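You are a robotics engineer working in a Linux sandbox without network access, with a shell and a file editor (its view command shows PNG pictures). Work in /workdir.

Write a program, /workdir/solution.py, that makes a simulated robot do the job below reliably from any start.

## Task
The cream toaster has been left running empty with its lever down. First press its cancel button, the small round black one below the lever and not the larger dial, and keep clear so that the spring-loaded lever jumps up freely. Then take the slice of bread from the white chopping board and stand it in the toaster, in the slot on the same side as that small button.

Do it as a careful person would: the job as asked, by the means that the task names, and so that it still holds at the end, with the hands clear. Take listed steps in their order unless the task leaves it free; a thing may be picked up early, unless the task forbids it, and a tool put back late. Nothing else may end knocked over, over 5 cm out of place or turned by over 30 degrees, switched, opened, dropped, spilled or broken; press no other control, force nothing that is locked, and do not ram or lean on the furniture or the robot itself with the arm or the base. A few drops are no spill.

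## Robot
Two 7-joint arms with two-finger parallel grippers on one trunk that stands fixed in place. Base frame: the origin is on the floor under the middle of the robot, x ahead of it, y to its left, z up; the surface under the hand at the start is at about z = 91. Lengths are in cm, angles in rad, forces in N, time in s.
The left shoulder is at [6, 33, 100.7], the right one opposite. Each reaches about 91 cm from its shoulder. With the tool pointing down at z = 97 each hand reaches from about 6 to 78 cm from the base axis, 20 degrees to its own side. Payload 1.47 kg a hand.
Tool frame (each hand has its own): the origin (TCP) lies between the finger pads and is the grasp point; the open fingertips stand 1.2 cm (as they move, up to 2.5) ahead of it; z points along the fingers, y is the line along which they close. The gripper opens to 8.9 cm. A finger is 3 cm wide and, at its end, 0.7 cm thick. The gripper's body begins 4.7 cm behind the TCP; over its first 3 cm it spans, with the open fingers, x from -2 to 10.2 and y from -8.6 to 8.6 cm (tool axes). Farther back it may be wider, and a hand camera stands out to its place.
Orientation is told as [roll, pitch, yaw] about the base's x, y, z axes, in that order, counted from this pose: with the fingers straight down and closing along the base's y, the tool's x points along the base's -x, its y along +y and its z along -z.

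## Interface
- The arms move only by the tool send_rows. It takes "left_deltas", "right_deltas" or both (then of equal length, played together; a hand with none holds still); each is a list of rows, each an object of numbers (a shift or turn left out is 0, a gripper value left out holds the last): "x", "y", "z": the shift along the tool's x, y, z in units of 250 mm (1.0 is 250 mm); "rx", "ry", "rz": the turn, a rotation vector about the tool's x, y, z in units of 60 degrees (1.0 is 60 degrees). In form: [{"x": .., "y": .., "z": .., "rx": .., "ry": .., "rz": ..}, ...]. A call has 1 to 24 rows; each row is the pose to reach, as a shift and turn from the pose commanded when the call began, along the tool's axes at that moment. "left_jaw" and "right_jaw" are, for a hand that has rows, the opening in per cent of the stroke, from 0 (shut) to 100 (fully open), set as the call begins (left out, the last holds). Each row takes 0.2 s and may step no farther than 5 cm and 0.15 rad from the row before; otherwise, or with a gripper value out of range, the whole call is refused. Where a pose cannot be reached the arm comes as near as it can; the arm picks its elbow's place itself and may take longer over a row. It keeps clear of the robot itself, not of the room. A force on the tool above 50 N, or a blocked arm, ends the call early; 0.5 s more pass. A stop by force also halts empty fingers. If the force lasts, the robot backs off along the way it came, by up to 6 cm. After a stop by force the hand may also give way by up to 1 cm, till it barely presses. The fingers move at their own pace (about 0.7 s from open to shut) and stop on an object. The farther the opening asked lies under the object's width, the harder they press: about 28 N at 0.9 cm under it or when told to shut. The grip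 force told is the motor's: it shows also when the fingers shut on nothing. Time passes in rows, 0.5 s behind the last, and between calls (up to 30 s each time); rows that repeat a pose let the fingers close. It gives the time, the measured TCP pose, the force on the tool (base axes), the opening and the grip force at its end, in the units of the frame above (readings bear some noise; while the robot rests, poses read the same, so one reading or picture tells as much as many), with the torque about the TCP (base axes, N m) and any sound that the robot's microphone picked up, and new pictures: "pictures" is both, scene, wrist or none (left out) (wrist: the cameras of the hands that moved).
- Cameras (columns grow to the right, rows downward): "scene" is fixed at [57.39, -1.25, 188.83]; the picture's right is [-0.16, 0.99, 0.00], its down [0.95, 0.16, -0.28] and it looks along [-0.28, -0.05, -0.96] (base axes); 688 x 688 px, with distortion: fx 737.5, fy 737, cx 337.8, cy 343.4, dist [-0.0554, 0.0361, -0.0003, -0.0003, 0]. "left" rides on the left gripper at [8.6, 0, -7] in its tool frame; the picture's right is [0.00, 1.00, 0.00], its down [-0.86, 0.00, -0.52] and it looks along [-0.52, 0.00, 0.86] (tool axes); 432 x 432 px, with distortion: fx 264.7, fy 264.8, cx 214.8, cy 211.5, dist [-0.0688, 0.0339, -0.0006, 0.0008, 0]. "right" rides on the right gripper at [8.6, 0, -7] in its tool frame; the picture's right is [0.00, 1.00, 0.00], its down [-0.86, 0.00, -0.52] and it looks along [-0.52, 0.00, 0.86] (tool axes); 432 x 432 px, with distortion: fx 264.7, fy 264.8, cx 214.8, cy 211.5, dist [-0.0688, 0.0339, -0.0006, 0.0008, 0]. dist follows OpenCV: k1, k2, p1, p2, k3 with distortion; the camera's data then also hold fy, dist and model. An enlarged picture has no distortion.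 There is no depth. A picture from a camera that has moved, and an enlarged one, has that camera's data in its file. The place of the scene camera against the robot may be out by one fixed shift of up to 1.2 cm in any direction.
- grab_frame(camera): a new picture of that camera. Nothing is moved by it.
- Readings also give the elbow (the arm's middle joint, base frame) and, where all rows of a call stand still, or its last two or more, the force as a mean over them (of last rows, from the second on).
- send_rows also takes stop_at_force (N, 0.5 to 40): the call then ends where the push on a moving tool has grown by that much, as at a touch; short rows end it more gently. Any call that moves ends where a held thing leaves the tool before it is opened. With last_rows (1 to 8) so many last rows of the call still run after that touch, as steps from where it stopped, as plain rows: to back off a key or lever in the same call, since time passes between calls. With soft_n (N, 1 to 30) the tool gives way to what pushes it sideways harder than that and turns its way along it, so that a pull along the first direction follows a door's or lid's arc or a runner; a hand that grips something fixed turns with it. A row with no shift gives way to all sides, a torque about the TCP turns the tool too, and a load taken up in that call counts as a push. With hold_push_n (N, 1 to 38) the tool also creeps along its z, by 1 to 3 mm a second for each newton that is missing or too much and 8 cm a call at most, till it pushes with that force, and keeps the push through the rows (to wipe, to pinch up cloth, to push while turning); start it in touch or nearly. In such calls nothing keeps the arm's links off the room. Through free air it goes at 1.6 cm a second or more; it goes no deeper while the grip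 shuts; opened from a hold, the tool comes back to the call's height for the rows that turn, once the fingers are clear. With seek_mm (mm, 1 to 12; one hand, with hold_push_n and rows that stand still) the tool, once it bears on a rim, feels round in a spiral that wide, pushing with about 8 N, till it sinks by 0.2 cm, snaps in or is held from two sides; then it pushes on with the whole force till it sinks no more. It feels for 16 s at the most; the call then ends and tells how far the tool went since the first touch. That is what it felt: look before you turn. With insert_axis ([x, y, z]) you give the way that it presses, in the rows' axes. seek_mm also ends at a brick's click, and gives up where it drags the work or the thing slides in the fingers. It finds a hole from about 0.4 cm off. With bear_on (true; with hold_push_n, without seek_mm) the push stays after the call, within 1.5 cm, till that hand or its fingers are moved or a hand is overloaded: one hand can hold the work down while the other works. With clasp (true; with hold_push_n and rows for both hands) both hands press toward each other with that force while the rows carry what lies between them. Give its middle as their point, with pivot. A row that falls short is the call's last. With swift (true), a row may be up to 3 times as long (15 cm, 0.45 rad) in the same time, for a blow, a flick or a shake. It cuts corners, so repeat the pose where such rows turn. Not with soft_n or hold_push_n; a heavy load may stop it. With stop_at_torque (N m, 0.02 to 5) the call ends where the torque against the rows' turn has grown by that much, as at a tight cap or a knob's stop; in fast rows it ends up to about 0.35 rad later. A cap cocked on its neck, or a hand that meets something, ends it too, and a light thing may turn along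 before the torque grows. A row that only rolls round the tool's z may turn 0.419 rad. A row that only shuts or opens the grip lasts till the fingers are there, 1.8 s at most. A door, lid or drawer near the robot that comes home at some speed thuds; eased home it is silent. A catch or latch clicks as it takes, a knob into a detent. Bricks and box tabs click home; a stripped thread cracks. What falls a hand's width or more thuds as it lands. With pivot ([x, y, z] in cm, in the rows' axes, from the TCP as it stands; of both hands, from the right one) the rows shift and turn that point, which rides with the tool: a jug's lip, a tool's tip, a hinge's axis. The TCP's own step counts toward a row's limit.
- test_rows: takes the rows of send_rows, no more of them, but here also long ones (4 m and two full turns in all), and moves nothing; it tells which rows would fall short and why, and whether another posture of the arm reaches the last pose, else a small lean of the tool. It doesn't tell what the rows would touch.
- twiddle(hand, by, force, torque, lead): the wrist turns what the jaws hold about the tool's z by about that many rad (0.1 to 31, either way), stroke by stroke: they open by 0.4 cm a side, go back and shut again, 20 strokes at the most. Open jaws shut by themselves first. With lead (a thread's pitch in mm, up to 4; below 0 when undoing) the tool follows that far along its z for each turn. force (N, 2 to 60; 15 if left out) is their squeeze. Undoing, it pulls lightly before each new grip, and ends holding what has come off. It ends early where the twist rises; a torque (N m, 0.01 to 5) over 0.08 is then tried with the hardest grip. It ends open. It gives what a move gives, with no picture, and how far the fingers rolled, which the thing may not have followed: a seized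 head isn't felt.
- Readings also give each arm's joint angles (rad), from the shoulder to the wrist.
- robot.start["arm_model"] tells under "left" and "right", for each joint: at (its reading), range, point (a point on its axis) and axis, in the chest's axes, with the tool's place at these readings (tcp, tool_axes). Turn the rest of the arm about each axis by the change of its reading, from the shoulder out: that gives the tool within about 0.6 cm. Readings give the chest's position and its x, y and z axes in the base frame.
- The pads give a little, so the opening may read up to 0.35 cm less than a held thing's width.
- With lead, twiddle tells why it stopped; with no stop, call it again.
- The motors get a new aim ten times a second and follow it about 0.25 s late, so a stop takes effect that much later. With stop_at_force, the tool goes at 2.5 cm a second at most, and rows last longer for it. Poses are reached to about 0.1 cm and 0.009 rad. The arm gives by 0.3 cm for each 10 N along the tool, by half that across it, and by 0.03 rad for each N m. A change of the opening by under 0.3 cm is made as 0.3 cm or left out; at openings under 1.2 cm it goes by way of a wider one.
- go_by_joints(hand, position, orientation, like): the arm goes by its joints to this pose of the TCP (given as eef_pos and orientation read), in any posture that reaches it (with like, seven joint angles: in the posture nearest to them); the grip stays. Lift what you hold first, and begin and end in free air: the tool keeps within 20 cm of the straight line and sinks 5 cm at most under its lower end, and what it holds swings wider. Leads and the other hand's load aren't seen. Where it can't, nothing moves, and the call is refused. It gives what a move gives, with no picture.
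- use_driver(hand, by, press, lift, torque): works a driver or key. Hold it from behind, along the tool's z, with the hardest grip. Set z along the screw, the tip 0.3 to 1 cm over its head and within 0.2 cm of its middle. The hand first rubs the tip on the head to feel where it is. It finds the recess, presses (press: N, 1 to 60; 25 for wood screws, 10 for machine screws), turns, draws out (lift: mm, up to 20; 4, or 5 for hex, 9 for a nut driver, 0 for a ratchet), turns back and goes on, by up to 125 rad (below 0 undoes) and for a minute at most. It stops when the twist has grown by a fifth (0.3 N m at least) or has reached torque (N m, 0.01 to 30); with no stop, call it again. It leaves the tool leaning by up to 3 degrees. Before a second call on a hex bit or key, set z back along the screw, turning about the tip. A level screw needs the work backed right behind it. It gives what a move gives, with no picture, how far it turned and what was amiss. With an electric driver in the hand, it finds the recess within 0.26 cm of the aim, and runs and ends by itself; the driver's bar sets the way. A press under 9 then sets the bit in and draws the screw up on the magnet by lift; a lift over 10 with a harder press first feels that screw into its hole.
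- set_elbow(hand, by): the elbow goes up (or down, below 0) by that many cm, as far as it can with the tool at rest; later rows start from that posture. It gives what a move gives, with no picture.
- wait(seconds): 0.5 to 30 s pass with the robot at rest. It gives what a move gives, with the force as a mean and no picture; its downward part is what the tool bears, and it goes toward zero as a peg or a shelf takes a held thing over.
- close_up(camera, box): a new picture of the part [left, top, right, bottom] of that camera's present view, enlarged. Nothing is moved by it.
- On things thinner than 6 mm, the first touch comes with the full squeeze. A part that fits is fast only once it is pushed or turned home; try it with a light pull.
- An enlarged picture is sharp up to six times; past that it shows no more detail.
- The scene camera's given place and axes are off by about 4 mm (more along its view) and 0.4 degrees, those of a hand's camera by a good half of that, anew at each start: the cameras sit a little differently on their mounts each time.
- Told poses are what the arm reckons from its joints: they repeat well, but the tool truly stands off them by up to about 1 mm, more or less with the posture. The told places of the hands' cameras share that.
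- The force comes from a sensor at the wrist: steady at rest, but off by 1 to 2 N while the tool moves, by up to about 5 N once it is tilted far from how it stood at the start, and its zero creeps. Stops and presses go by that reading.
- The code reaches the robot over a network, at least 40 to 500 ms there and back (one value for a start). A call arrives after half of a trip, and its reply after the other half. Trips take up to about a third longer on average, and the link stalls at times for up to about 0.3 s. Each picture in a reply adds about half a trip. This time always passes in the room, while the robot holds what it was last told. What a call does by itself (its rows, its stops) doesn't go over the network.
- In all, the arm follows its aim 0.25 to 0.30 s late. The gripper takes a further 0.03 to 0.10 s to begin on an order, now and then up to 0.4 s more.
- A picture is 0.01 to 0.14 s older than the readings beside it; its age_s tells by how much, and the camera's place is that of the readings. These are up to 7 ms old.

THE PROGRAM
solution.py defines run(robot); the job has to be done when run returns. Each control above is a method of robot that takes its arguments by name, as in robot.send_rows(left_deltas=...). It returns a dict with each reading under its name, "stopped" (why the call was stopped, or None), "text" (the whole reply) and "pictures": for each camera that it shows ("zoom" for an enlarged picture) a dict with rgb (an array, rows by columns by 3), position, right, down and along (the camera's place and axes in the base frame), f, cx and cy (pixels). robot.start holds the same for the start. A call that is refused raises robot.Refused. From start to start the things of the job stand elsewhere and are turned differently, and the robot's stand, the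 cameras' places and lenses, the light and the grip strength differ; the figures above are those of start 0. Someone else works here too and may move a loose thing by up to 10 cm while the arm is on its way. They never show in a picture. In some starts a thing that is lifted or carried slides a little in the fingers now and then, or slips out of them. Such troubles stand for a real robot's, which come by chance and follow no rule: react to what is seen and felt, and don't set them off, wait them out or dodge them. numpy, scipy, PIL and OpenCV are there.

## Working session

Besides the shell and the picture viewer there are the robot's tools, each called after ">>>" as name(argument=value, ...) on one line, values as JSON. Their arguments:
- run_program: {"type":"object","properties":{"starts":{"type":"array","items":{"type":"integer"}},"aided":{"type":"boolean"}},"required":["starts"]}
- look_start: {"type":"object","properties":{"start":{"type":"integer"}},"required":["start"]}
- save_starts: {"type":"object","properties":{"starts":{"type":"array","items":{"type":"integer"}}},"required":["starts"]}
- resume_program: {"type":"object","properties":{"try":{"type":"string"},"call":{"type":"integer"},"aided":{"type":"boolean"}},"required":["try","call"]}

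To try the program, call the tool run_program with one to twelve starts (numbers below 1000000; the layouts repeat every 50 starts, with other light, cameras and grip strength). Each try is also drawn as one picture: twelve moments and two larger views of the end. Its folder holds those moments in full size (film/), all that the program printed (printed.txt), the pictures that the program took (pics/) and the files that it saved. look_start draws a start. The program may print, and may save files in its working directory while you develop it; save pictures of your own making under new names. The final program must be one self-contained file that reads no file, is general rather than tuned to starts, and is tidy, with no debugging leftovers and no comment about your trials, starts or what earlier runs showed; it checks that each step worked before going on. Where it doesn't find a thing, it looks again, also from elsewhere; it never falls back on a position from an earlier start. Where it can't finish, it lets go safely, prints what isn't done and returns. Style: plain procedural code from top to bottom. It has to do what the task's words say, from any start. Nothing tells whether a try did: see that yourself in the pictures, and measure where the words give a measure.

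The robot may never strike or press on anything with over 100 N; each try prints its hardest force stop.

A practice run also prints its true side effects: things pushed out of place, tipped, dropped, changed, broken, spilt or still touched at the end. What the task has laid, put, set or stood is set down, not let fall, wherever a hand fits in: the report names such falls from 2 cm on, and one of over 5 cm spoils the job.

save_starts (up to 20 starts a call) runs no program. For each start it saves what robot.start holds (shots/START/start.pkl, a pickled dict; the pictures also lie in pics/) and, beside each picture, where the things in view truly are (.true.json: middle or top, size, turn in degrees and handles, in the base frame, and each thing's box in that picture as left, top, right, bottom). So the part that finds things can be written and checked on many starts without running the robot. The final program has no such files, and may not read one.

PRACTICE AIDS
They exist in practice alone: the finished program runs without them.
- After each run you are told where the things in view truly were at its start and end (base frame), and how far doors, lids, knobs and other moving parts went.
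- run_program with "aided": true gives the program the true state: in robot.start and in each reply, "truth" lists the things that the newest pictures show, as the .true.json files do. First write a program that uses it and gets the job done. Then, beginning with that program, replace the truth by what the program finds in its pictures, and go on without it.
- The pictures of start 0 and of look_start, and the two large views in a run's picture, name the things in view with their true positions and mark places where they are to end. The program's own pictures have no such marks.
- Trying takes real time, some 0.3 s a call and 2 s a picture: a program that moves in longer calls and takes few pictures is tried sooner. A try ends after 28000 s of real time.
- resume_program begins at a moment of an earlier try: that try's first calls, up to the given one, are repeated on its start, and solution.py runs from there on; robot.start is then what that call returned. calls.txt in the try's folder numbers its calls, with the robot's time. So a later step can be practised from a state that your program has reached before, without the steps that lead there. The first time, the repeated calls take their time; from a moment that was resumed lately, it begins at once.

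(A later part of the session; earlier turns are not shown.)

View /workdir/pics/m_scene0.png

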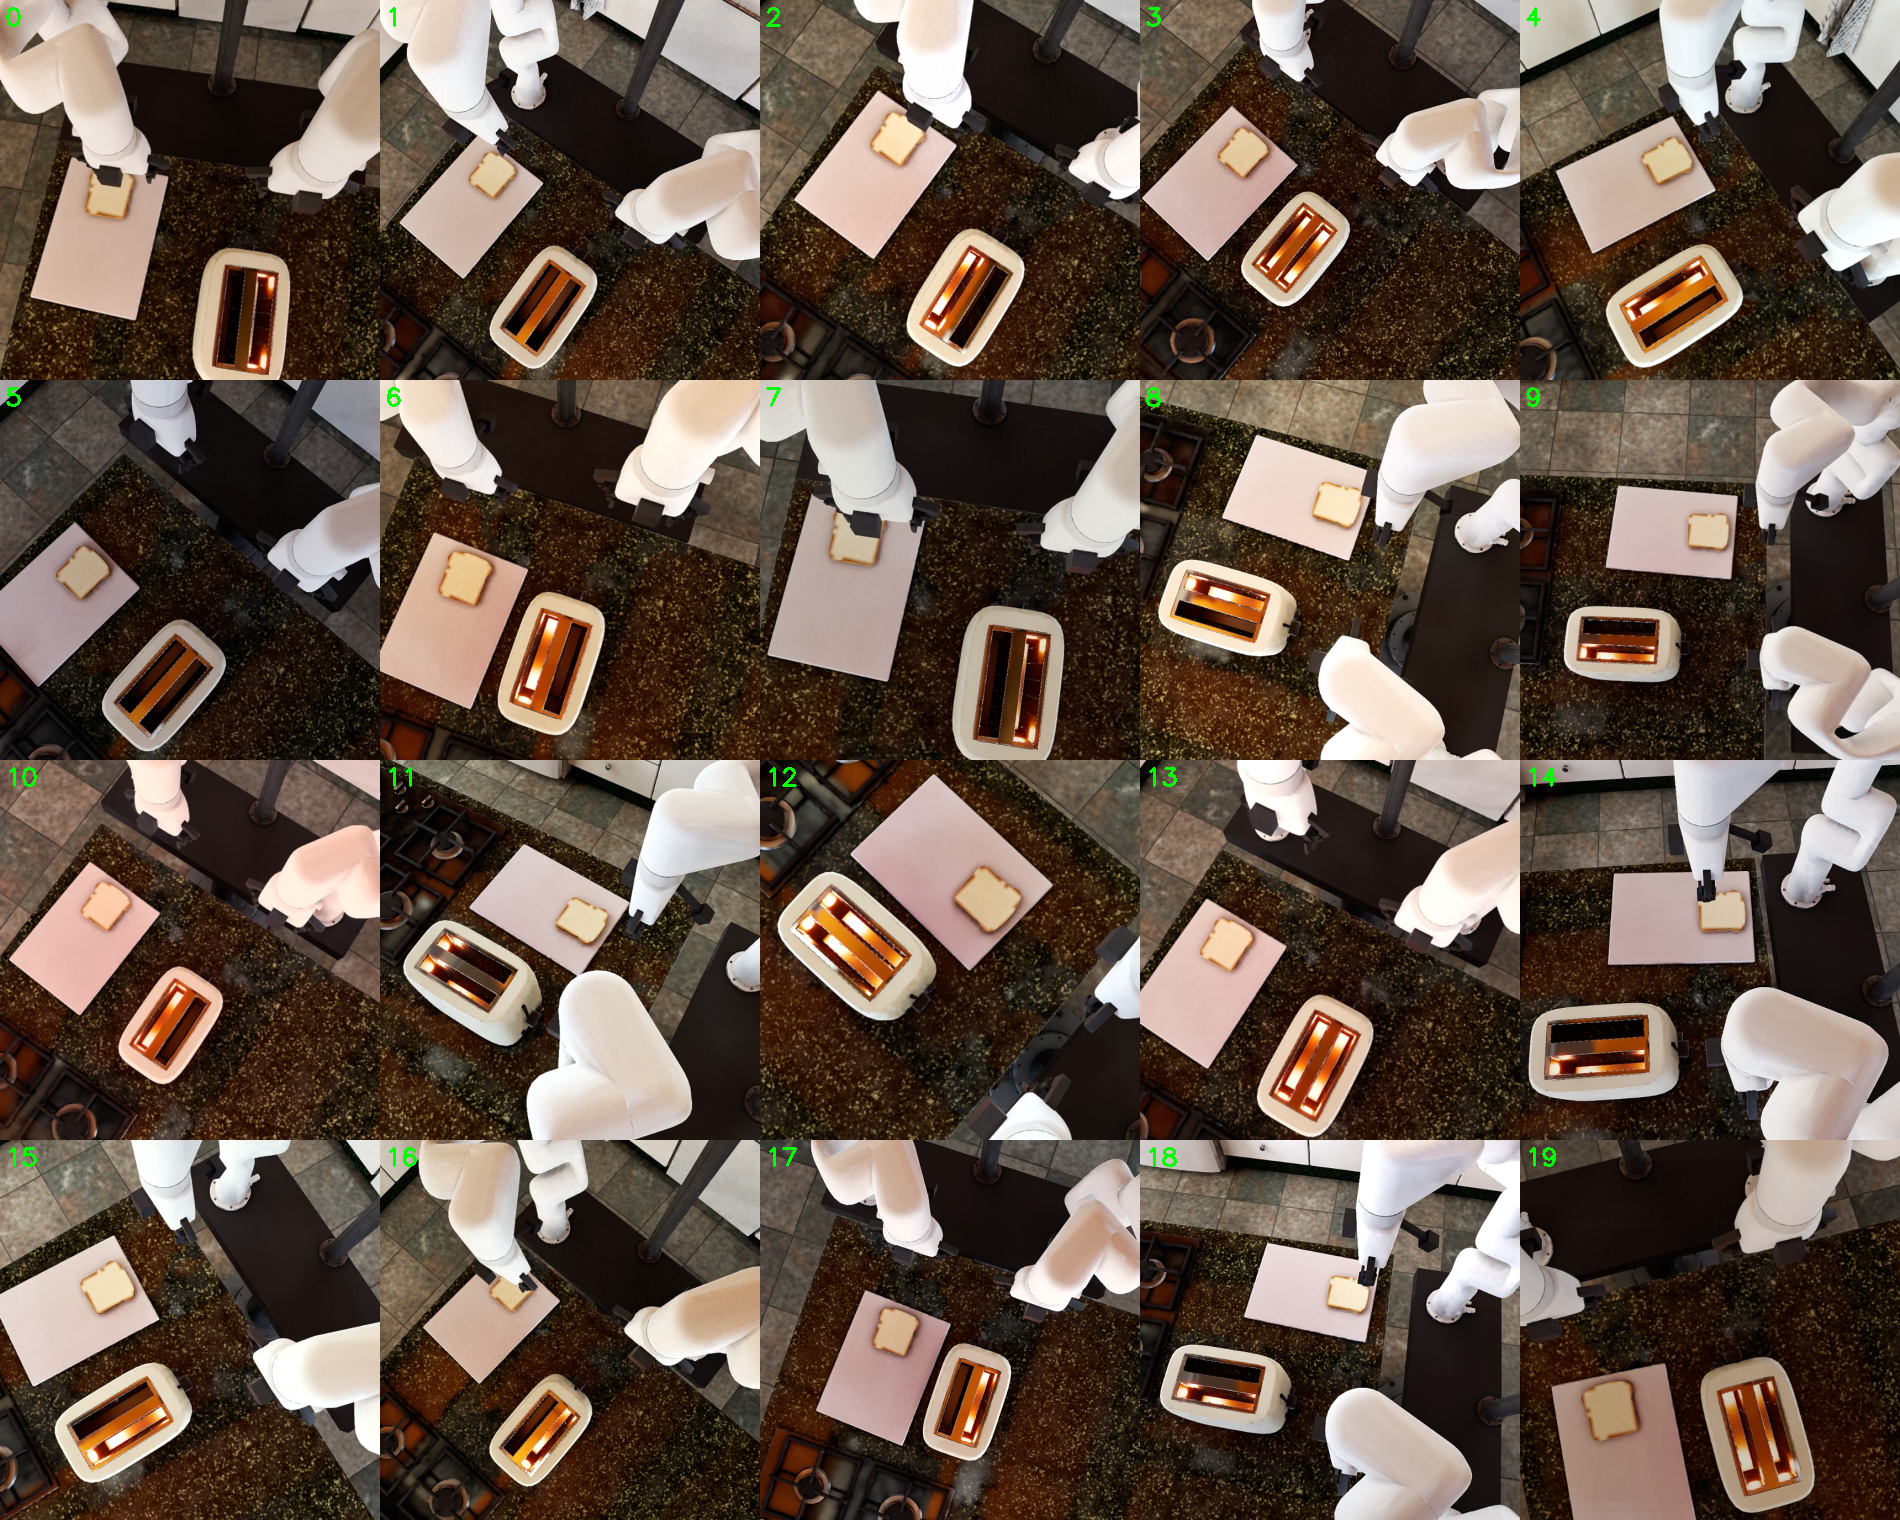

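View /workdir/pics/m_scene1.png

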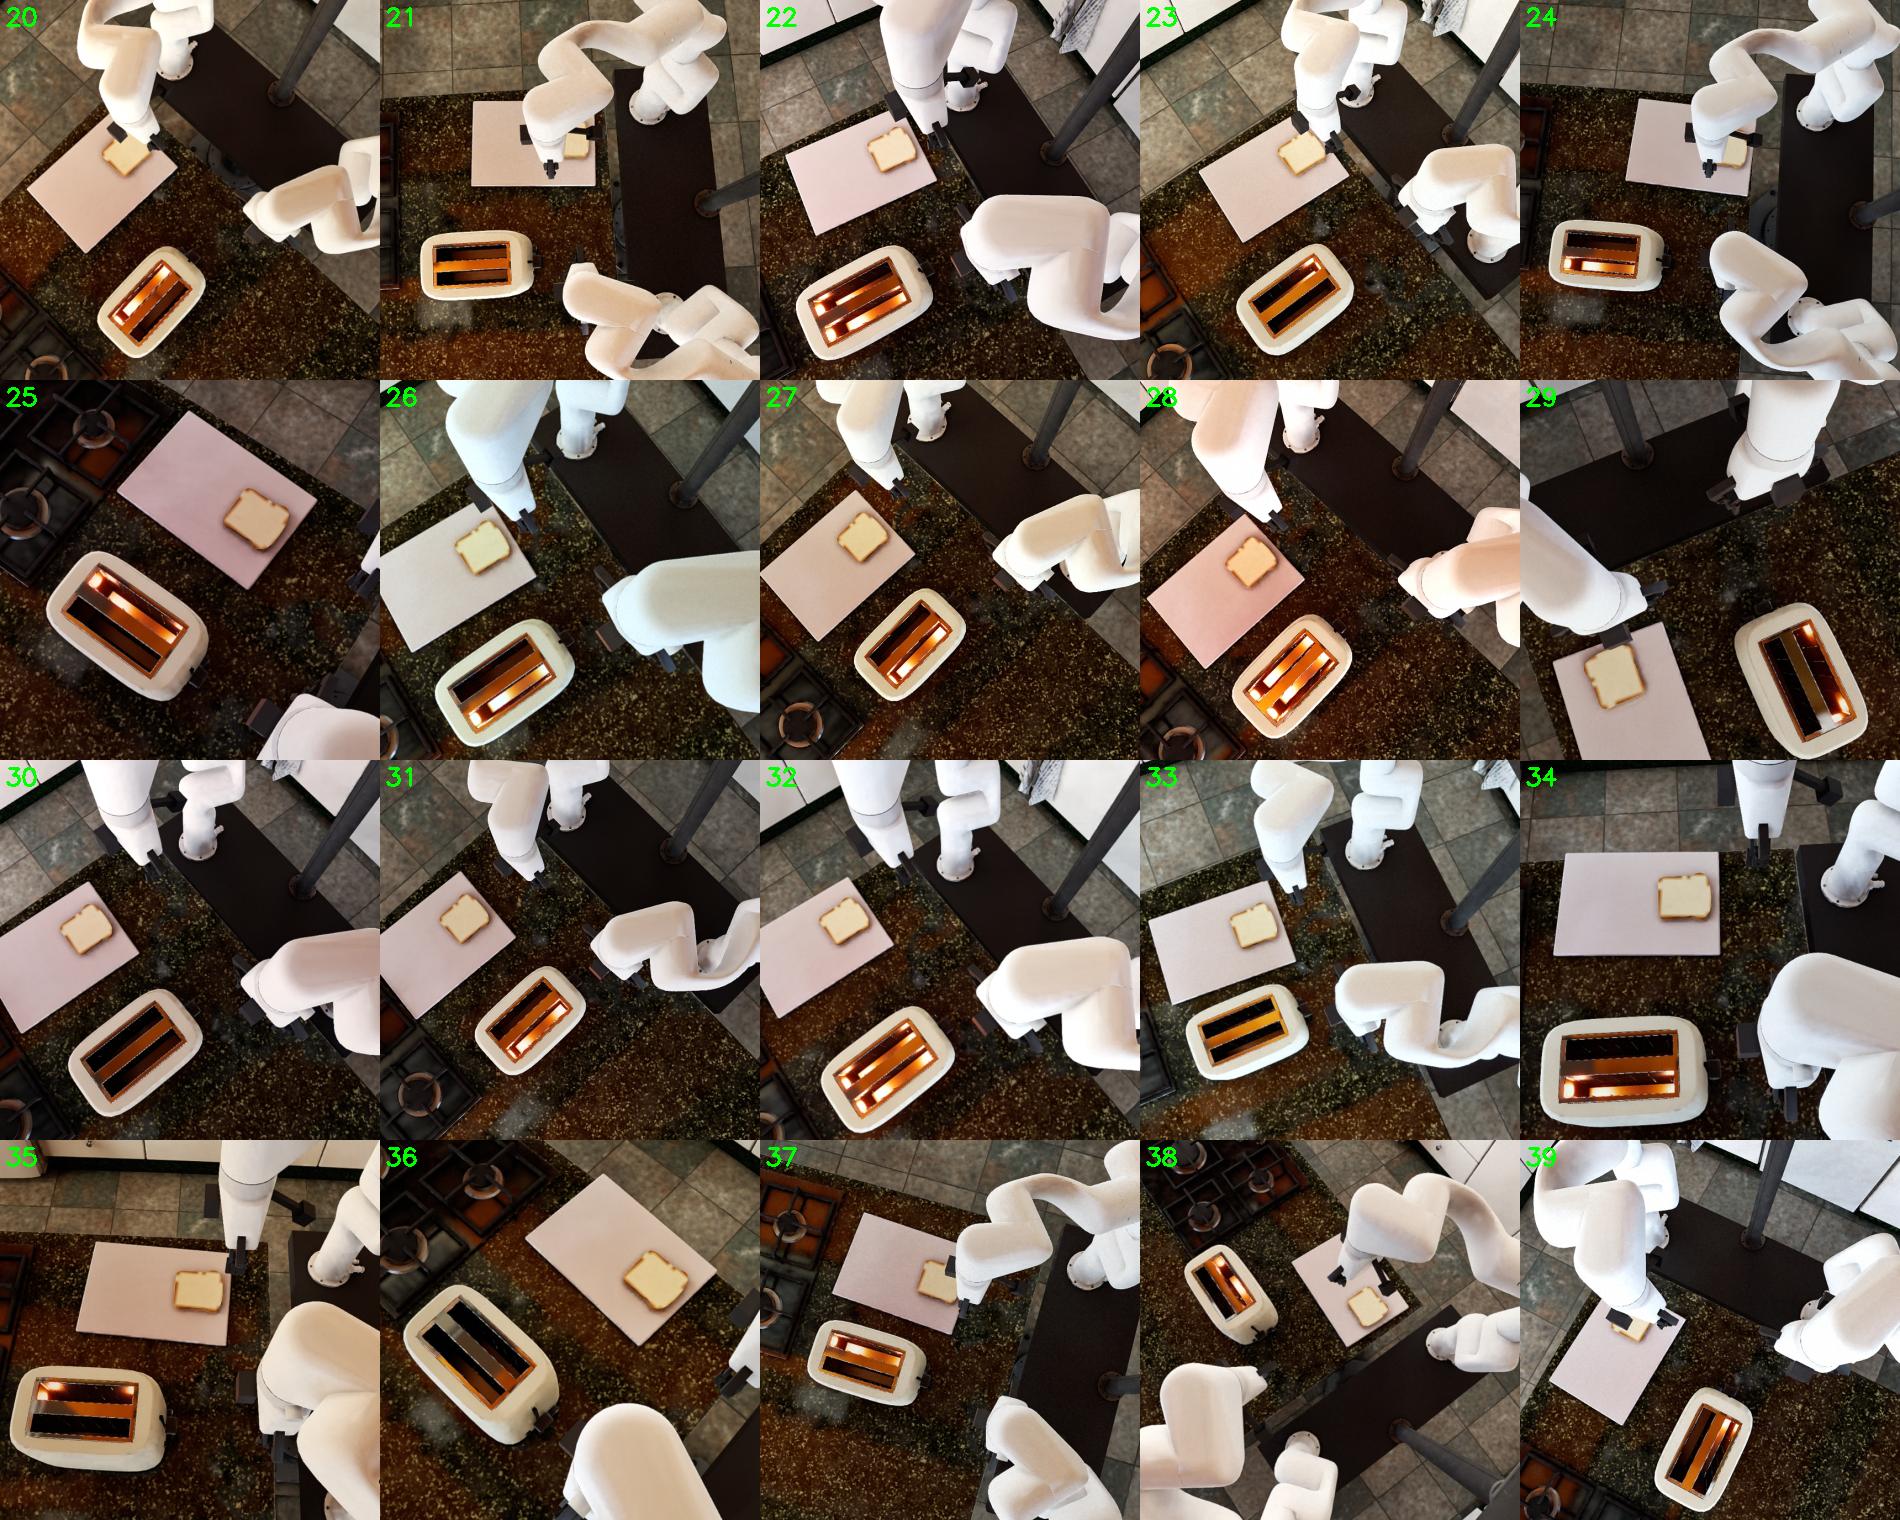

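```bash
cd /workdir; mkdir -p dev; cat > dev/lib.py <<'E'
import numpy as np, cv2, pickle, time
from scipy.spatial.transform import Rotation as Rot, Slerp

DOWN = np.diag([-1.0, 1.0, -1.0])
def unit(v):
    v = np.asarray(v, float); return v / np.linalg.norm(v)
def pose_of(r, hand):
    return np.array(r[hand + "_eef_pos"], float), Rot.from_euler("xyz", r[hand + "_orientation"]).as_matrix() @ DOWN
def euler_of(R):
    return Rot.from_matrix(R @ DOWN.T).as_euler("xyz").tolist()
def frame(z, x):
    z = unit(z); x = np.asarray(x, float); x = unit(x - z * (x @ z))
    return np.column_stack([x, np.cross(z, x), z])
def aim(yaw, dip, roll=0.0):
    """tool pointing along azimuth yaw, dip below horizontal (deg); roll 0: camera on top, +90: camera to the right"""
    y, d = np.radians([yaw, dip])
    z = np.array([np.cos(y) * np.cos(d), np.sin(y) * np.cos(d), -np.sin(d)])
    x = np.array([np.cos(y) * np.sin(d), np.sin(y) * np.sin(d), np.cos(d)])
    return frame(z, x) @ Rot.from_euler("z", roll, degrees=True).as_matrix()
def tip_ahead(w):
    s = (w / 2 - 0.9) / 5.5
    return 5.91 + 5.5 * np.sqrt(1 - s * s) + 6.1 - 15.0

class Bot:
    def __init__(s, robot):
        s.robot = robot; s.r = robot.start; s.n = 0
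        s.cmd = {h: pose_of(s.r, h) for h in ("left", "right")}
        s.truth = {}
        s.note(s.r)
    def note(s, r):
        if "left_eef_pos" in r: s.r = r
        for t in r.get("truth", []) or []:
            s.truth[t["name"]] = t
        return r
    def rows(s, hand, poses):
        p0, R0 = s.cmd[hand]; out = []
        for p, R in poses:
            d = R0.T @ (np.asarray(p) - p0) / 25.0
            w = Rot.from_matrix(R0.T @ R).as_rotvec() / (np.pi / 3)
            out.append(dict(zip(("x", "y", "z", "rx", "ry", "rz"), map(float, [*d, *w]))))
        return out
    def path(s, hand, ways, step=4.0, turn=0.13):
        p0, R0 = s.cmd[hand]; out = []
        for p, R in ways:
            p = p0 if p is None else np.asarray(p, float); R = R0 if R is None else R
            w = Rot.from_matrix(R0.T @ R).as_rotvec()
            n = int(max(1, np.ceil(np.linalg.norm(p - p0) / step), np.ceil(np.linalg.norm(w) / turn)))
            for i in range(1, n + 1):
                out.append((p0 + (p - p0) * i / n, R0 @ Rot.from_rotvec(w * i / n).as_matrix()))
            p0, R0 = p, R
        return out
    def play(s, hand, poses, jaw=None, **kw):
        pics = kw.pop("pictures", None)
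        for i in range(0, len(poses), 24):
            part = poses[i:i + 24]
            a = {hand + "_deltas": s.rows(hand, part)}; a.update(kw)
            if jaw is not None: a[hand + "_jaw"] = float(np.clip(jaw / 8.89 * 100, 0, 100))
            if pics and i + 24 >= len(poses): a["pictures"] = pics
            r = s.note(s.robot.send_rows(**a))
            p, R = pose_of(r, hand)
            off = np.linalg.norm(p - part[-1][0])
            if r["stopped"] or off > 0.5 or "hold_push_n" in kw or "soft_n" in kw:
                print("  !", hand, "stopped:", r["stopped"], "off %.2f" % off, [l for l in r["text"].split("\n") if not l.startswith(("left_", "right_", "chest", "time"))])
                s.cmd[hand] = (p, R); return r
            s.cmd[hand] = part[-1]
        return r
    def move(s, hand, p=None, R=None, step=4.0, turn=0.13, hold=0, **kw):
        poses = s.path(hand, [(p, R)], step, turn)
        return s.play(hand, poses + [poses[-1]] * hold, **kw)
    def joints(s, hand, p, R, like=None):
        a = dict(hand=hand, position=[float(v) for v in p], orientation=euler_of(R))
        if like is not None: a["like"] = [float(v) for v in like]
        r = s.note(s.robot.go_by_joints(**a)); s.cmd[hand] = pose_of(r, hand); return r
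    def show(s, hand, tag=""):
        r = s.r
        print(tag, "t", r["time"], hand, r[hand + "_eef_pos"], r[hand + "_orientation"], "F", r[hand + "_contact_force"], "T", r[hand + "_torque"], "w", r[hand + "_width"], "g", r[hand + "_gripper_force"], "q", r[hand + "_joint angles"])
    def snap(s, cam, name=None, box=None):
        r = s.note(s.robot.close_up(camera=cam, box=box) if box is not None else s.robot.grab_frame(camera=cam))
        pic = r["pictures"]["zoom" if box is not None else cam]
        if name:
            pickle.dump(dict(pic=pic, truth=dict(s.truth), r={k: v for k, v in s.r.items() if k != "pictures"}), open(name + ".pkl", "wb"))
        return pic
def cam_axes(pic):
    return np.array([pic["right"], pic["down"], pic["along"]], float)
def lens(pic):
    K = np.array([[pic["f"], 0, pic["cx"]], [0, pic.get("fy", pic["f"]), pic["cy"]], [0, 0, 1.0]])
    d = pic.get("dist")
    return K, np.zeros(5) if d is None else np.asarray(d, float)
def project(pic, P):
    P = np.asarray(P, float).reshape(-1, 3)
    c = (P - np.asarray(pic["position"], float)) @ cam_axes(pic).T
    K, d = lens(pic)
    x, y = c[:, 0] / c[:, 2], c[:, 1] / c[:, 2]
    r2 = x * x + y * y; k = 1 + d[0] * r2 + d[1] * r2 ** 2 + d[4] * r2 ** 3
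    return np.column_stack([K[0, 0] * (x * k + 2 * d[2] * x * y + d[3] * (r2 + 2 * x * x)) + K[0, 2], K[1, 1] * (y * k + d[2] * (r2 + 2 * y * y) + 2 * d[3] * x * y) + K[1, 2]])
def rays(pic, uv):
    K, d = lens(pic)
    n = cv2.undistortPoints(np.asarray(uv, float).reshape(-1, 1, 2), K, d).reshape(-1, 2)
    return np.column_stack([n, np.ones(len(n))]) @ cam_axes(pic)
def on_plane(pic, uv, z):
    v = rays(pic, uv); o = np.asarray(pic["position"], float)
    return o + v * ((z - o[2]) / v[:, 2])[:, None]
def rectify(pic, origin, ex, ey, w, h, res):
    """picture of a plane: columns along ex, rows along ey, centred at origin"""
    a = (np.arange(int(w / res)) + .5) * res - w / 2; b = (np.arange(int(h / res)) + .5) * res - h / 2
    A, B = np.meshgrid(a, b)
    P = np.asarray(origin, float) + A[..., None] * np.asarray(ex, float) + B[..., None] * np.asarray(ey, float)
    uv = project(pic, P).reshape(*A.shape, 2).astype(np.float32)
    return cv2.remap(pic["rgb"], uv[..., 0], uv[..., 1], cv2.INTER_CUBIC)
def box_at(pic, P, half):
    u, v = project(pic, P)[0]
    return [int(u - half), int(v - half), int(u + half), int(v + half)]
E
cat > dev/mk.sh <<'E'
#!/bin/bash
cat /workdir/dev/lib.py "$@" > /workdir/solution.py
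E
chmod +x dev/mk.sh
cat > dev/e1.py <<'E'

def run(robot):
    b = Bot(robot)
    print(b.truth.keys())
    br = np.array(b.truth["slice of bread"]["centre"]); T = np.array(b.truth["toaster"]["centre"])
    R = frame([-0.52, 0, -0.855], [-1, 0, 0])
    r = b.move("right", br + [-7 + 4, 0, 24], R)
    print(r["text"]); print(r.keys())
    pic = b.snap("right", "bread_top")
    r = robot.close_up(camera="right", box=box_at(pic, br, 72)); print(r["text"], {k: v for k, v in r["pictures"]["zoom"].items() if k != "rgb"}, r["pictures"]["zoom"]["rgb"].shape, r.keys())
    b.snap("right", "bread_top_zoom", box_at(pic, br, 72))
    b.move("right", br + [-12, 0, 5], DOWN)
    pic = b.snap("right", "bread_low")
    b.snap("right", "bread_low_zoom", box_at(pic, br, 90))
    b.move("right", br + [-12, 0, 25], DOWN)
    btn = np.array(b.truth["toaster cancel button"]["centre"])
    b.move("left", [btn[0] - 18, T[1] + 3, 115], DOWN)
    R = frame([0.3, 0, -0.95], [-1, 0, 0])
    b.move("left", [btn[0] - 12, T[1] + 3, 99], R)
    b.show("left")
    pic = b.snap("left", "front")
    b.snap("left", "front_zoom", box_at(pic, btn + [0, -3, 2], 72))
    b.move("left", [btn[0] - 12, T[1] + 3, 120], DOWN)
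    R = frame([-0.52, 0, -0.855], [-1, 0, 0])
    b.move("left", [T[0] - 3, T[1], 130], R)
    b.show("left")
    pic = b.snap("left", "top")
    b.snap("left", "top_zoom", box_at(pic, T + [0, 0, 9.5], 110))
E
dev/mk.sh dev/e1.py
```

```text
(no output)
```

>>> run_program(starts=[8], aided=true)

```text
start 8: the program crashed; ended at 7 s after 7 calls; force stops 0; side effects: none; picture: runs/003_start8/film.png
truly, at the start (base frame, cm): toaster cancel button middle [49.5, 13.0, 94.8], slid to -0.0 (shut 0.0, open 0.2); slice of bread middle [47.7, -23.5, 92.6]; left toaster slot top [63.2, 12.8, 95.5], turned 0.0 degrees; toaster browning dial middle [49.2, 7.0, 94.8], turned to 100.0 degrees (shut 0.0, open 250.0); toaster lever middle [60.1, 10.0, 96.1], slid to 7.52 (shut 0.0, open 7.6); toaster middle [63.2, 10.0, 100.5], turned -90.0 degrees; chopping board middle [57.6, -23.5, 91.4], turned 87.0 degrees
truly, at the end (base frame, cm): toaster cancel button middle [49.5, 13.0, 94.8], slid to -0.0 (shut 0.0, open 0.2); slice of bread middle [47.7, -23.5, 92.6]; left toaster slot top [63.2, 12.8, 95.5], turned 0.0 degrees; chopping board middle [57.6, -23.5, 91.4], turned 87.0 degrees; toaster browning dial middle [49.2, 7.0, 94.8], turned to 100.0 degrees (shut 0.0, open 250.0); toaster lever middle [60.1, 10.0, 96.1], slid to 7.52 (shut 0.0, open 7.6); toaster middle [63.2, 10.0, 100.5], turned -90.0 degrees
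truly, parts that move: toaster cancel button slides from 0 (shut) to 2 (open) mm: -0 at the start, -0 to -0 on the way, -0 at the end; toaster browning dial turns from 0 (shut) to 250 (open) degrees: 100 at the start, 100 to 100 on the way, 100 at the end; toaster lever slides from 0 (shut) to 76 (open) mm: 75.2 at the start, 75.2 to 75.2 on the way, 75.2 at the end
lever', 'toaster', 'chopping board'])
time: 1.8
left_eef_pos: [36.48, 14.02, 116.79]
left_orientation: [0.002, 0.002, 0.0]
left_contact_force: [0.3, 0.8, 0.5]
left_torque: [-0.12, 0.06, 0.0]
left_width: 8.88
left_gripper_force: 0.2
left_joint angles: [0.902, -0.354, -0.258, 1.801, -0.089, 1.688, -2.491]
left_elbow: [3.7, 38.1, 129.9]
right_eef_pos: [44.71, -23.49, 116.62]
right_orientation: [0.003, 0.546, 0.008]
right_contact_force: [0.5, 0.4, -0.1]
right_torque: [-0.04, 0.08, 0.01]
right_width: 8.88
right_gripper_force: 0.0
right_joint angles: [0.574, 0.351, -0.583, 1.049, 0.241, 2.337, -3.063]
right_elbow: [19.51, -27.69, 126.7]
right joints allow a turn about the tool's z of: [6.283, 0.0]
chest position: [0.0, 0.03, 100.71]
chest axes: [[1.0, 0.0, 0.0001], [0.0, 1.0, -0.0002], [-0.0001, 0.0002, 1.0]]
dict_keys(['stopped', 'text', 'time', 'left_eef_pos', 'left_orientation', 'left_contact_force', 'left_torque', 'left_width', 'left_gripper_force', 'left_joint angles', 'left_elbow', 'right_eef_pos', 'right_orientation', 'right_contact_force', 'right_torque', 'right_width', 'right_gripper_force', 'right_joint angles', 'right_elbow', "right joints allow a turn about the tool's z of", 'chest position', 'chest axes', 'truth', 'pictures'])
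2.95 times; it has an f, cx and cy of its own {'position': array([ 41.1 , -23.58, 127.04]), 'right': array([-2.7e-03,  1.0e+00, -2.0e-04]), 'down': array([ 1.    ,  0.0027, -0.0019]), 'along': array([-1.9e-03, -2.0e-04, -1.0e+00]), 'f': 779.7, 'cx': 215.5, 'cy': 63.9, 'age_s': 0.017} (432, 432, 3) dict_keys(['stopped', 'text', '2.95 times; it has an f, cx and cy of its own', 'truth', 'pictures'])
Traceback (most recent call last):
  File "solution.py", line 126, in run
    b.snap("right", "bread_low_zoom", box_at(pic, br, 90))
    ~~~~~~^^^^^^^^^^^^^^^^^^^^^^^^^^^^^^^^^^^^^^^^^^^^^^^^
  File "solution.py", line 78, in snap
    r = s.note(s.robot.close_up(camera=cam, box=box) if box is not None else s.robot.grab_frame(camera=cam))
               ~~~~~~~~~~~~~~~~^^^^^^^^^^^^^^^^^^^^^
Refused: 441 is not a number from 0 to 432
```

```bash
cd /workdir; python3 - <<'E'
s=open('dev/lib.py').read()
s=s.replace("""    return [int(u - half), int(v - half), int(u + half), int(v + half)]""","""    n = pic["rgb"].shape[0]
    u, v = int(np.clip(u, half, n - half)), int(np.clip(v, half, n - half))
    return [u - half, v - half, u + half, v + half]""")
open('dev/lib.py','w').write(s)
E
dev/mk.sh dev/e1.py; ls -R runs | head -40
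```

```text
runs:
003_start8

runs/003_start8:
bread_low.pkl
bread_top.pkl
bread_top_zoom.pkl
calls.txt
film
film.png
pics
printed.txt
solution.py

runs/003_start8/film:
00_0s.png
01_0s.png
02_0s.png
03_6s.png
04_6s.png
05_6s.png
06_6s.png
07_6s.png
08_6s.png
09_7s.png
10_7s.png
11_7s.png

runs/003_start8/pics:
000_left.json
000_left.png
000_right.json
000_right.png
000_scene.json
000_scene.png
002_right.json
002_right.png
003_zoom.json
003_zoom.png
004_zoom.json
```

>>> run_program(starts=[8], aided=true)

```text
start 8: the program ran to its end; ended at 19 s after 16 calls; force stops 0; side effects: none; picture: runs/004_start8/film.png
truly, at the start (base frame, cm): toaster cancel button middle [49.5, 13.0, 94.8], slid to -0.0 (shut 0.0, open 0.2); slice of bread middle [47.7, -23.5, 92.6]; left toaster slot top [63.2, 12.8, 95.5], turned 0.0 degrees; toaster browning dial middle [49.2, 7.0, 94.8], turned to 100.0 degrees (shut 0.0, open 250.0); toaster lever middle [60.1, 10.0, 96.1], slid to 7.52 (shut 0.0, open 7.6); toaster middle [63.2, 10.0, 100.5], turned -90.0 degrees; chopping board middle [57.6, -23.5, 91.4], turned 87.0 degrees
truly, at the end (base frame, cm): toaster cancel button middle [49.5, 13.0, 94.8], slid to -0.0 (shut 0.0, open 0.2); slice of bread middle [47.7, -23.5, 92.6]; toaster browning dial middle [49.2, 7.0, 94.8], turned to 100.0 degrees (shut 0.0, open 250.0); toaster middle [63.2, 10.0, 100.5], turned -90.0 degrees; toaster lever middle [60.1, 10.0, 96.1], slid to 7.52 (shut 0.0, open 7.6); chopping board middle [57.6, -23.5, 91.4], turned 87.0 degrees
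truly, parts that move: toaster cancel button slides from 0 (shut) to 2 (open) mm: -0 at the start, -0 to -0 on the way, -0 at the end; toaster browning dial turns from 0 (shut) to 250 (open) degrees: 100 at the start, 100 to 100 on the way, 100 at the end; toaster lever slides from 0 (shut) to 76 (open) mm: 75.2 at the start, 75.2 to 75.2 on the way, 75.2 at the end
dict_keys(['toaster cancel button', 'slice of bread', 'left toaster slot', 'toaster browning dial', 'toaster lever', 'toaster', 'chopping board'])
time: 1.8
left_eef_pos: [36.48, 14.02, 116.79]
left_orientation: [0.002, 0.002, 0.0]
left_contact_force: [0.3, 0.8, 0.5]
left_torque: [-0.12, 0.06, 0.0]
left_width: 8.88
left_gripper_force: 0.2
left_joint angles: [0.902, -0.354, -0.258, 1.801, -0.089, 1.688, -2.491]
left_elbow: [3.7, 38.1, 129.9]
right_eef_pos: [44.71, -23.49, 116.62]
right_orientation: [0.003, 0.546, 0.008]
right_contact_force: [0.5, 0.4, -0.1]
right_torque: [-0.04, 0.08, 0.01]
right_width: 8.88
right_gripper_force: 0.0
right_joint angles: [0.574, 0.351, -0.583, 1.049, 0.241, 2.337, -3.063]
right_elbow: [19.51, -27.69, 126.7]
right joints allow a turn about the tool's z of: [6.283, 0.0]
chest position: [0.0, 0.03, 100.71]
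chest axes: [[1.0, 0.0, 0.0001], [0.0, 1.0, -0.0002], [-0.0001, 0.0002, 1.0]]
dict_keys(['stopped', 'text', 'time', 'left_eef_pos', 'left_orientation', 'left_contact_force', 'left_torque', 'left_width', 'left_gripper_force', 'left_joint angles', 'left_elbow', 'right_eef_pos', 'right_orientation', 'right_contact_force', 'right_torque', 'right_width', 'right_gripper_force', 'right_joint angles', 'right_elbow', "right joints allow a turn about the tool's z of", 'chest position', 'chest axes', 'truth', 'pictures'])
2.95 times; it has an f, cx and cy of its own {'position': array([ 41.1 , -23.58, 127.04]), 'right': array([-2.7e-03,  1.0e+00, -2.0e-04]), 'down': array([ 1.    ,  0.0027, -0.0019]), 'along': array([-1.9e-03, -2.0e-04, -1.0e+00]), 'f': 779.7, 'cx': 215.5, 'cy': 63.9, 'age_s': 0.017} (432, 432, 3) dict_keys(['stopped', 'text', '2.95 times; it has an f, cx and cy of its own', 'truth', 'pictures'])
 t 11.9 left [37.5, 13.03, 99.02] [0.005, -0.302, 0.002] F [0.2, 0.3, 0.3] T [-0.04, 0.04, -0.01] w 8.88 g 0.0 q [0.831, -0.532, -0.152, 2.534, -0.342, 0.929, -2.272]
  ! left stopped: None off 15.25 ['left hand out of reach, approached as far as the arm can: row 3 (row 3: the arm is stretched; short by 1.0 cm and 0.017 rad)', "left joints allow a turn about the tool's z of: [0.349, -5.76]"]
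 t 17.6 left [46.33, 11.9, 123.96] [0.002, 0.211, -0.003] F [0.0, 0.0, 0.1] T [-0.02, 0.01, 0.0] w 8.88 g 0.1 q [0.513, 0.56, -0.325, 0.375, 0.323, 2.412, -2.707]
```

```bash
cd /workdir; cat runs/004_start8/calls.txt; python3 - <<'E'
import sys; sys.path.insert(0,'dev')
from lib import *
ims=[pickle.load(open(f'runs/004_start8/{n}.pkl','rb'))['pic']['rgb'] for n in ['bread_top','bread_low','front','top','bread_top_zoom','bread_low_zoom','front_zoom','top_zoom']]
cv2.imwrite('pics/a.png',np.vstack([np.hstack(ims[:4]),np.hstack(ims[4:])])[...,::-1])
E
```

```text
1 1.8 s send_rows
2 2.2 s grab_frame
3 2.8 s close_up
4 3.4 s close_up
5 5.6 s send_rows
6 6.0 s grab_frame
7 6.5 s close_up
8 8.7 s send_rows
9 10.0 s send_rows
10 11.9 s send_rows
11 12.2 s grab_frame
12 12.8 s close_up
13 15.1 s send_rows
14 17.6 s send_rows
15 17.9 s grab_frame
16 18.5 s close_up
```

View /workdir/pics/a.png

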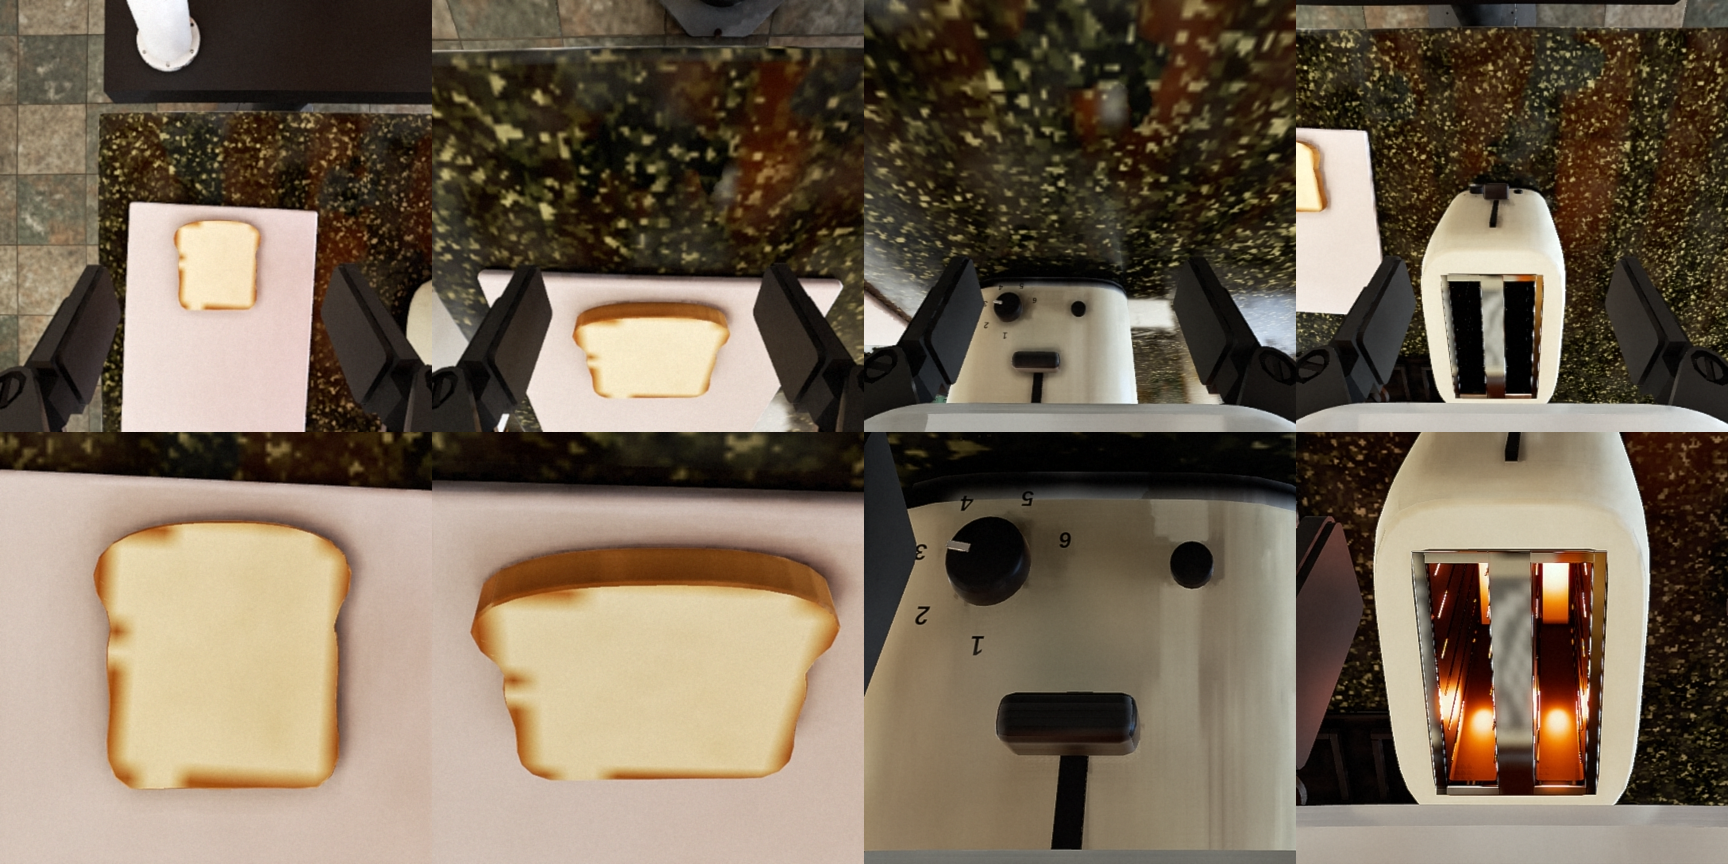

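View /workdir/runs/004_start8/film.png

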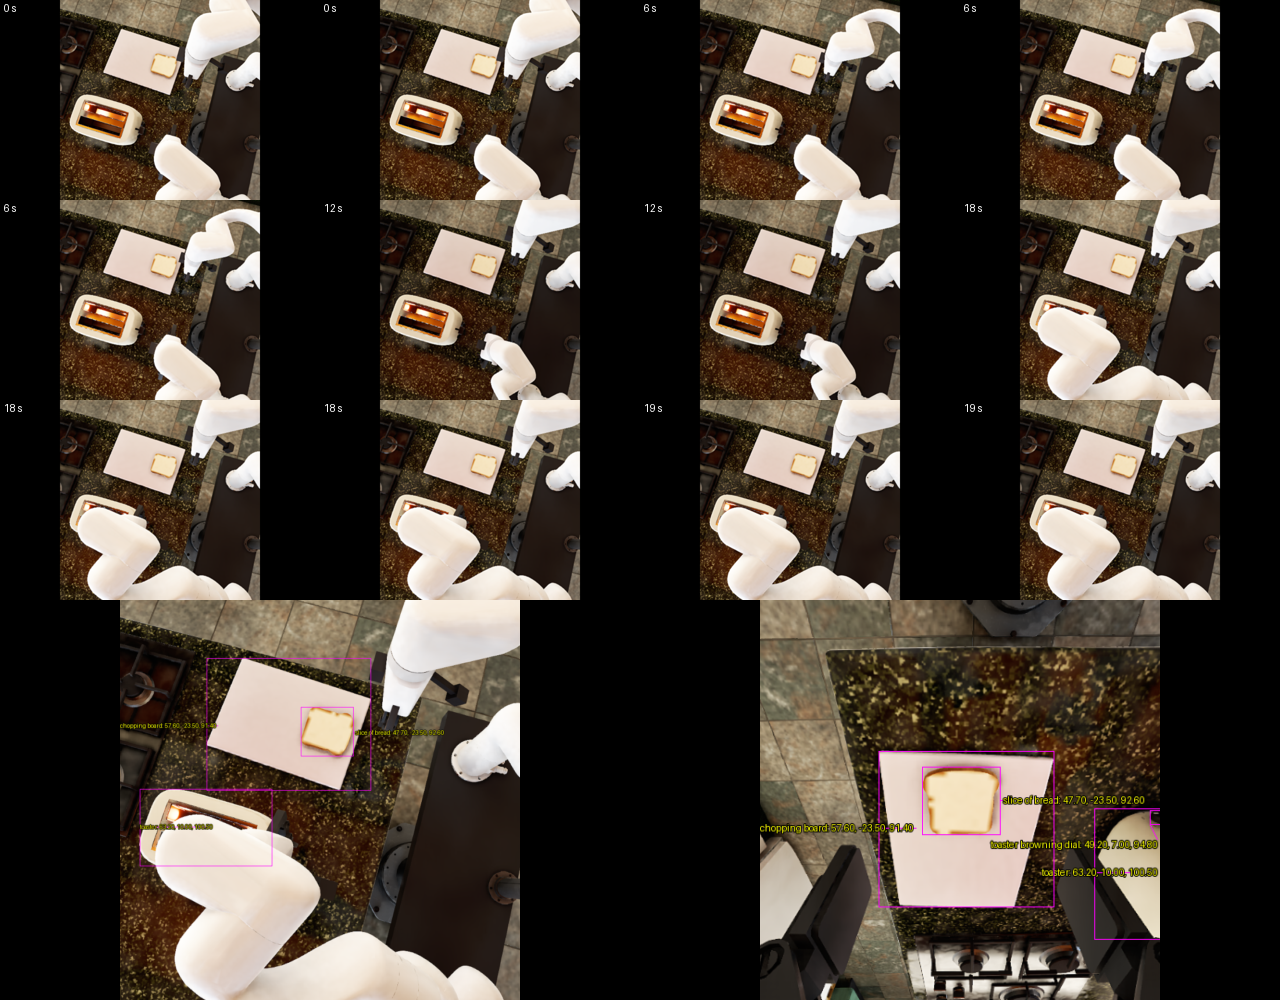

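```bash
cd /workdir; cat > dev/grid.py <<'E'
from lib import *
def grid(im,res,step=1.0):
    im=im.copy(); h,w=im.shape[:2]; ov=im.copy()
    for k in range(-60,61):
        x=int(round(w/2+k*step/res-.5)); y=int(round(h/2+k*step/res-.5))
        c=(0,255,255) if k%5==0 else (0,120,255)
        cv2.line(ov,(x,0),(x,h),c,1); cv2.line(ov,(0,y),(w,y),c,1)
    return cv2.addWeighted(im,.75,ov,.25,0)
def L(p): return pickle.load(open(p,'rb'))
def save(n,im): cv2.imwrite('/workdir/pics/'+n+'.png',np.ascontiguousarray(im[...,::-1]))
E
python3 - <<'E'
import sys; sys.path.insert(0,'dev')
from grid import *
D='runs/004_start8/'
a=grid(rectify(L(D+'bread_top_zoom.pkl')['pic'],[47.7,-23.5,93.2],[0,1,0],[1,0,0],16,16,0.025),0.025)
b=grid(rectify(L(D+'front_zoom.pkl')['pic'],[49.3,10,97],[0,-1,0],[0,0,-1],16,16,0.025),0.025)
c=grid(rectify(L(D+'top_zoom.pkl')['pic'],[63.2,10,110],[0,1,0],[1,0,0],24,32,0.05),0.05)
save('a',np.hstack([a,b,c]))
E
```

```text
(no output)
```

View /workdir/pics/a.png

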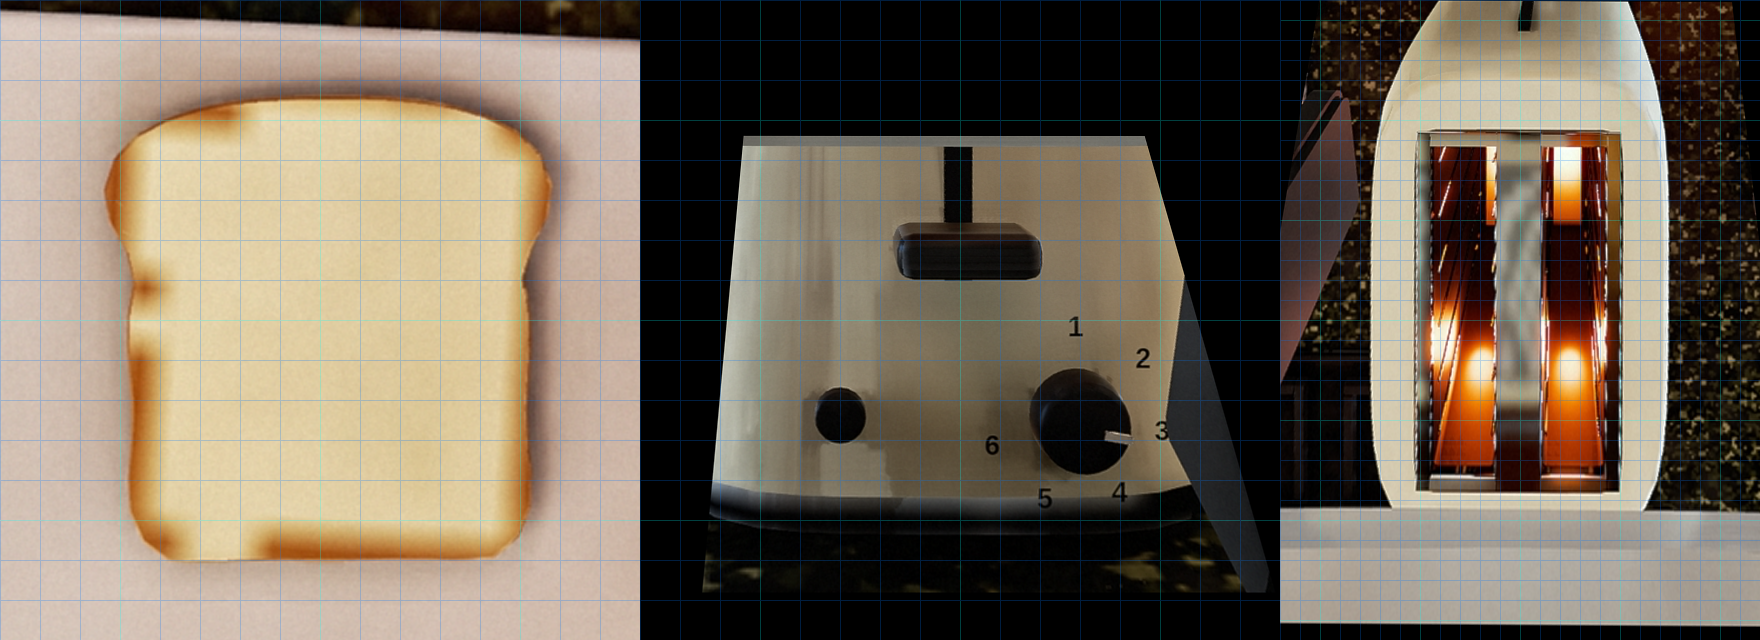

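```bash
cd /workdir; cat > dev/e2.py <<'E'

def run(robot):
    b = Bot(robot)
    br = np.array(b.truth["slice of bread"]["centre"]); T = np.array(b.truth["toaster"]["centre"])
    # gripper profile, seen by the left camera
    b.move("right", [35, -18, 105], aim(0, 90, 90), jaw=2.5)
    b.show("right")
    b.move("left", [30, 8, 116], aim(-90, 75, 180))
    b.move("left", [35, 2, 118], aim(-90, 60, 180))
    b.show("left")
    for w in (0, 2.5, 5, 8.9):
        b.move("right", jaw=w, hold=4)
        pic = b.snap("left", "prof%d" % w)
        b.snap("left", "profz%d" % w, box_at(pic, [35, -18, 112], 110))
    b.move("left", [30, 15, 120], DOWN)
    b.move("right", [br[0], br[1], 100], DOWN, jaw=4)
    b.move("right", [br[0], br[1], 96.2], DOWN)
    b.show("right")
    b.move("right", [br[0], br[1], 95], DOWN, step=0.15, stop_at_force=2.0)
    b.show("right", "touch")
    p = b.cmd["right"][0]
    b.move("right", p + [-5.5, 0, 0], DOWN, step=0.5, hold_push_n=4, pictures="both")
    b.show("right", "drag"); print(b.truth["slice of bread"], b.truth["chopping board"])
    b.move("right", b.cmd["right"][0] + [0, 0, 10], DOWN, pictures="both")
    print(b.truth["slice of bread"], b.truth["chopping board"])
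E
dev/mk.sh dev/e2.py
```

```text
(no output)
```

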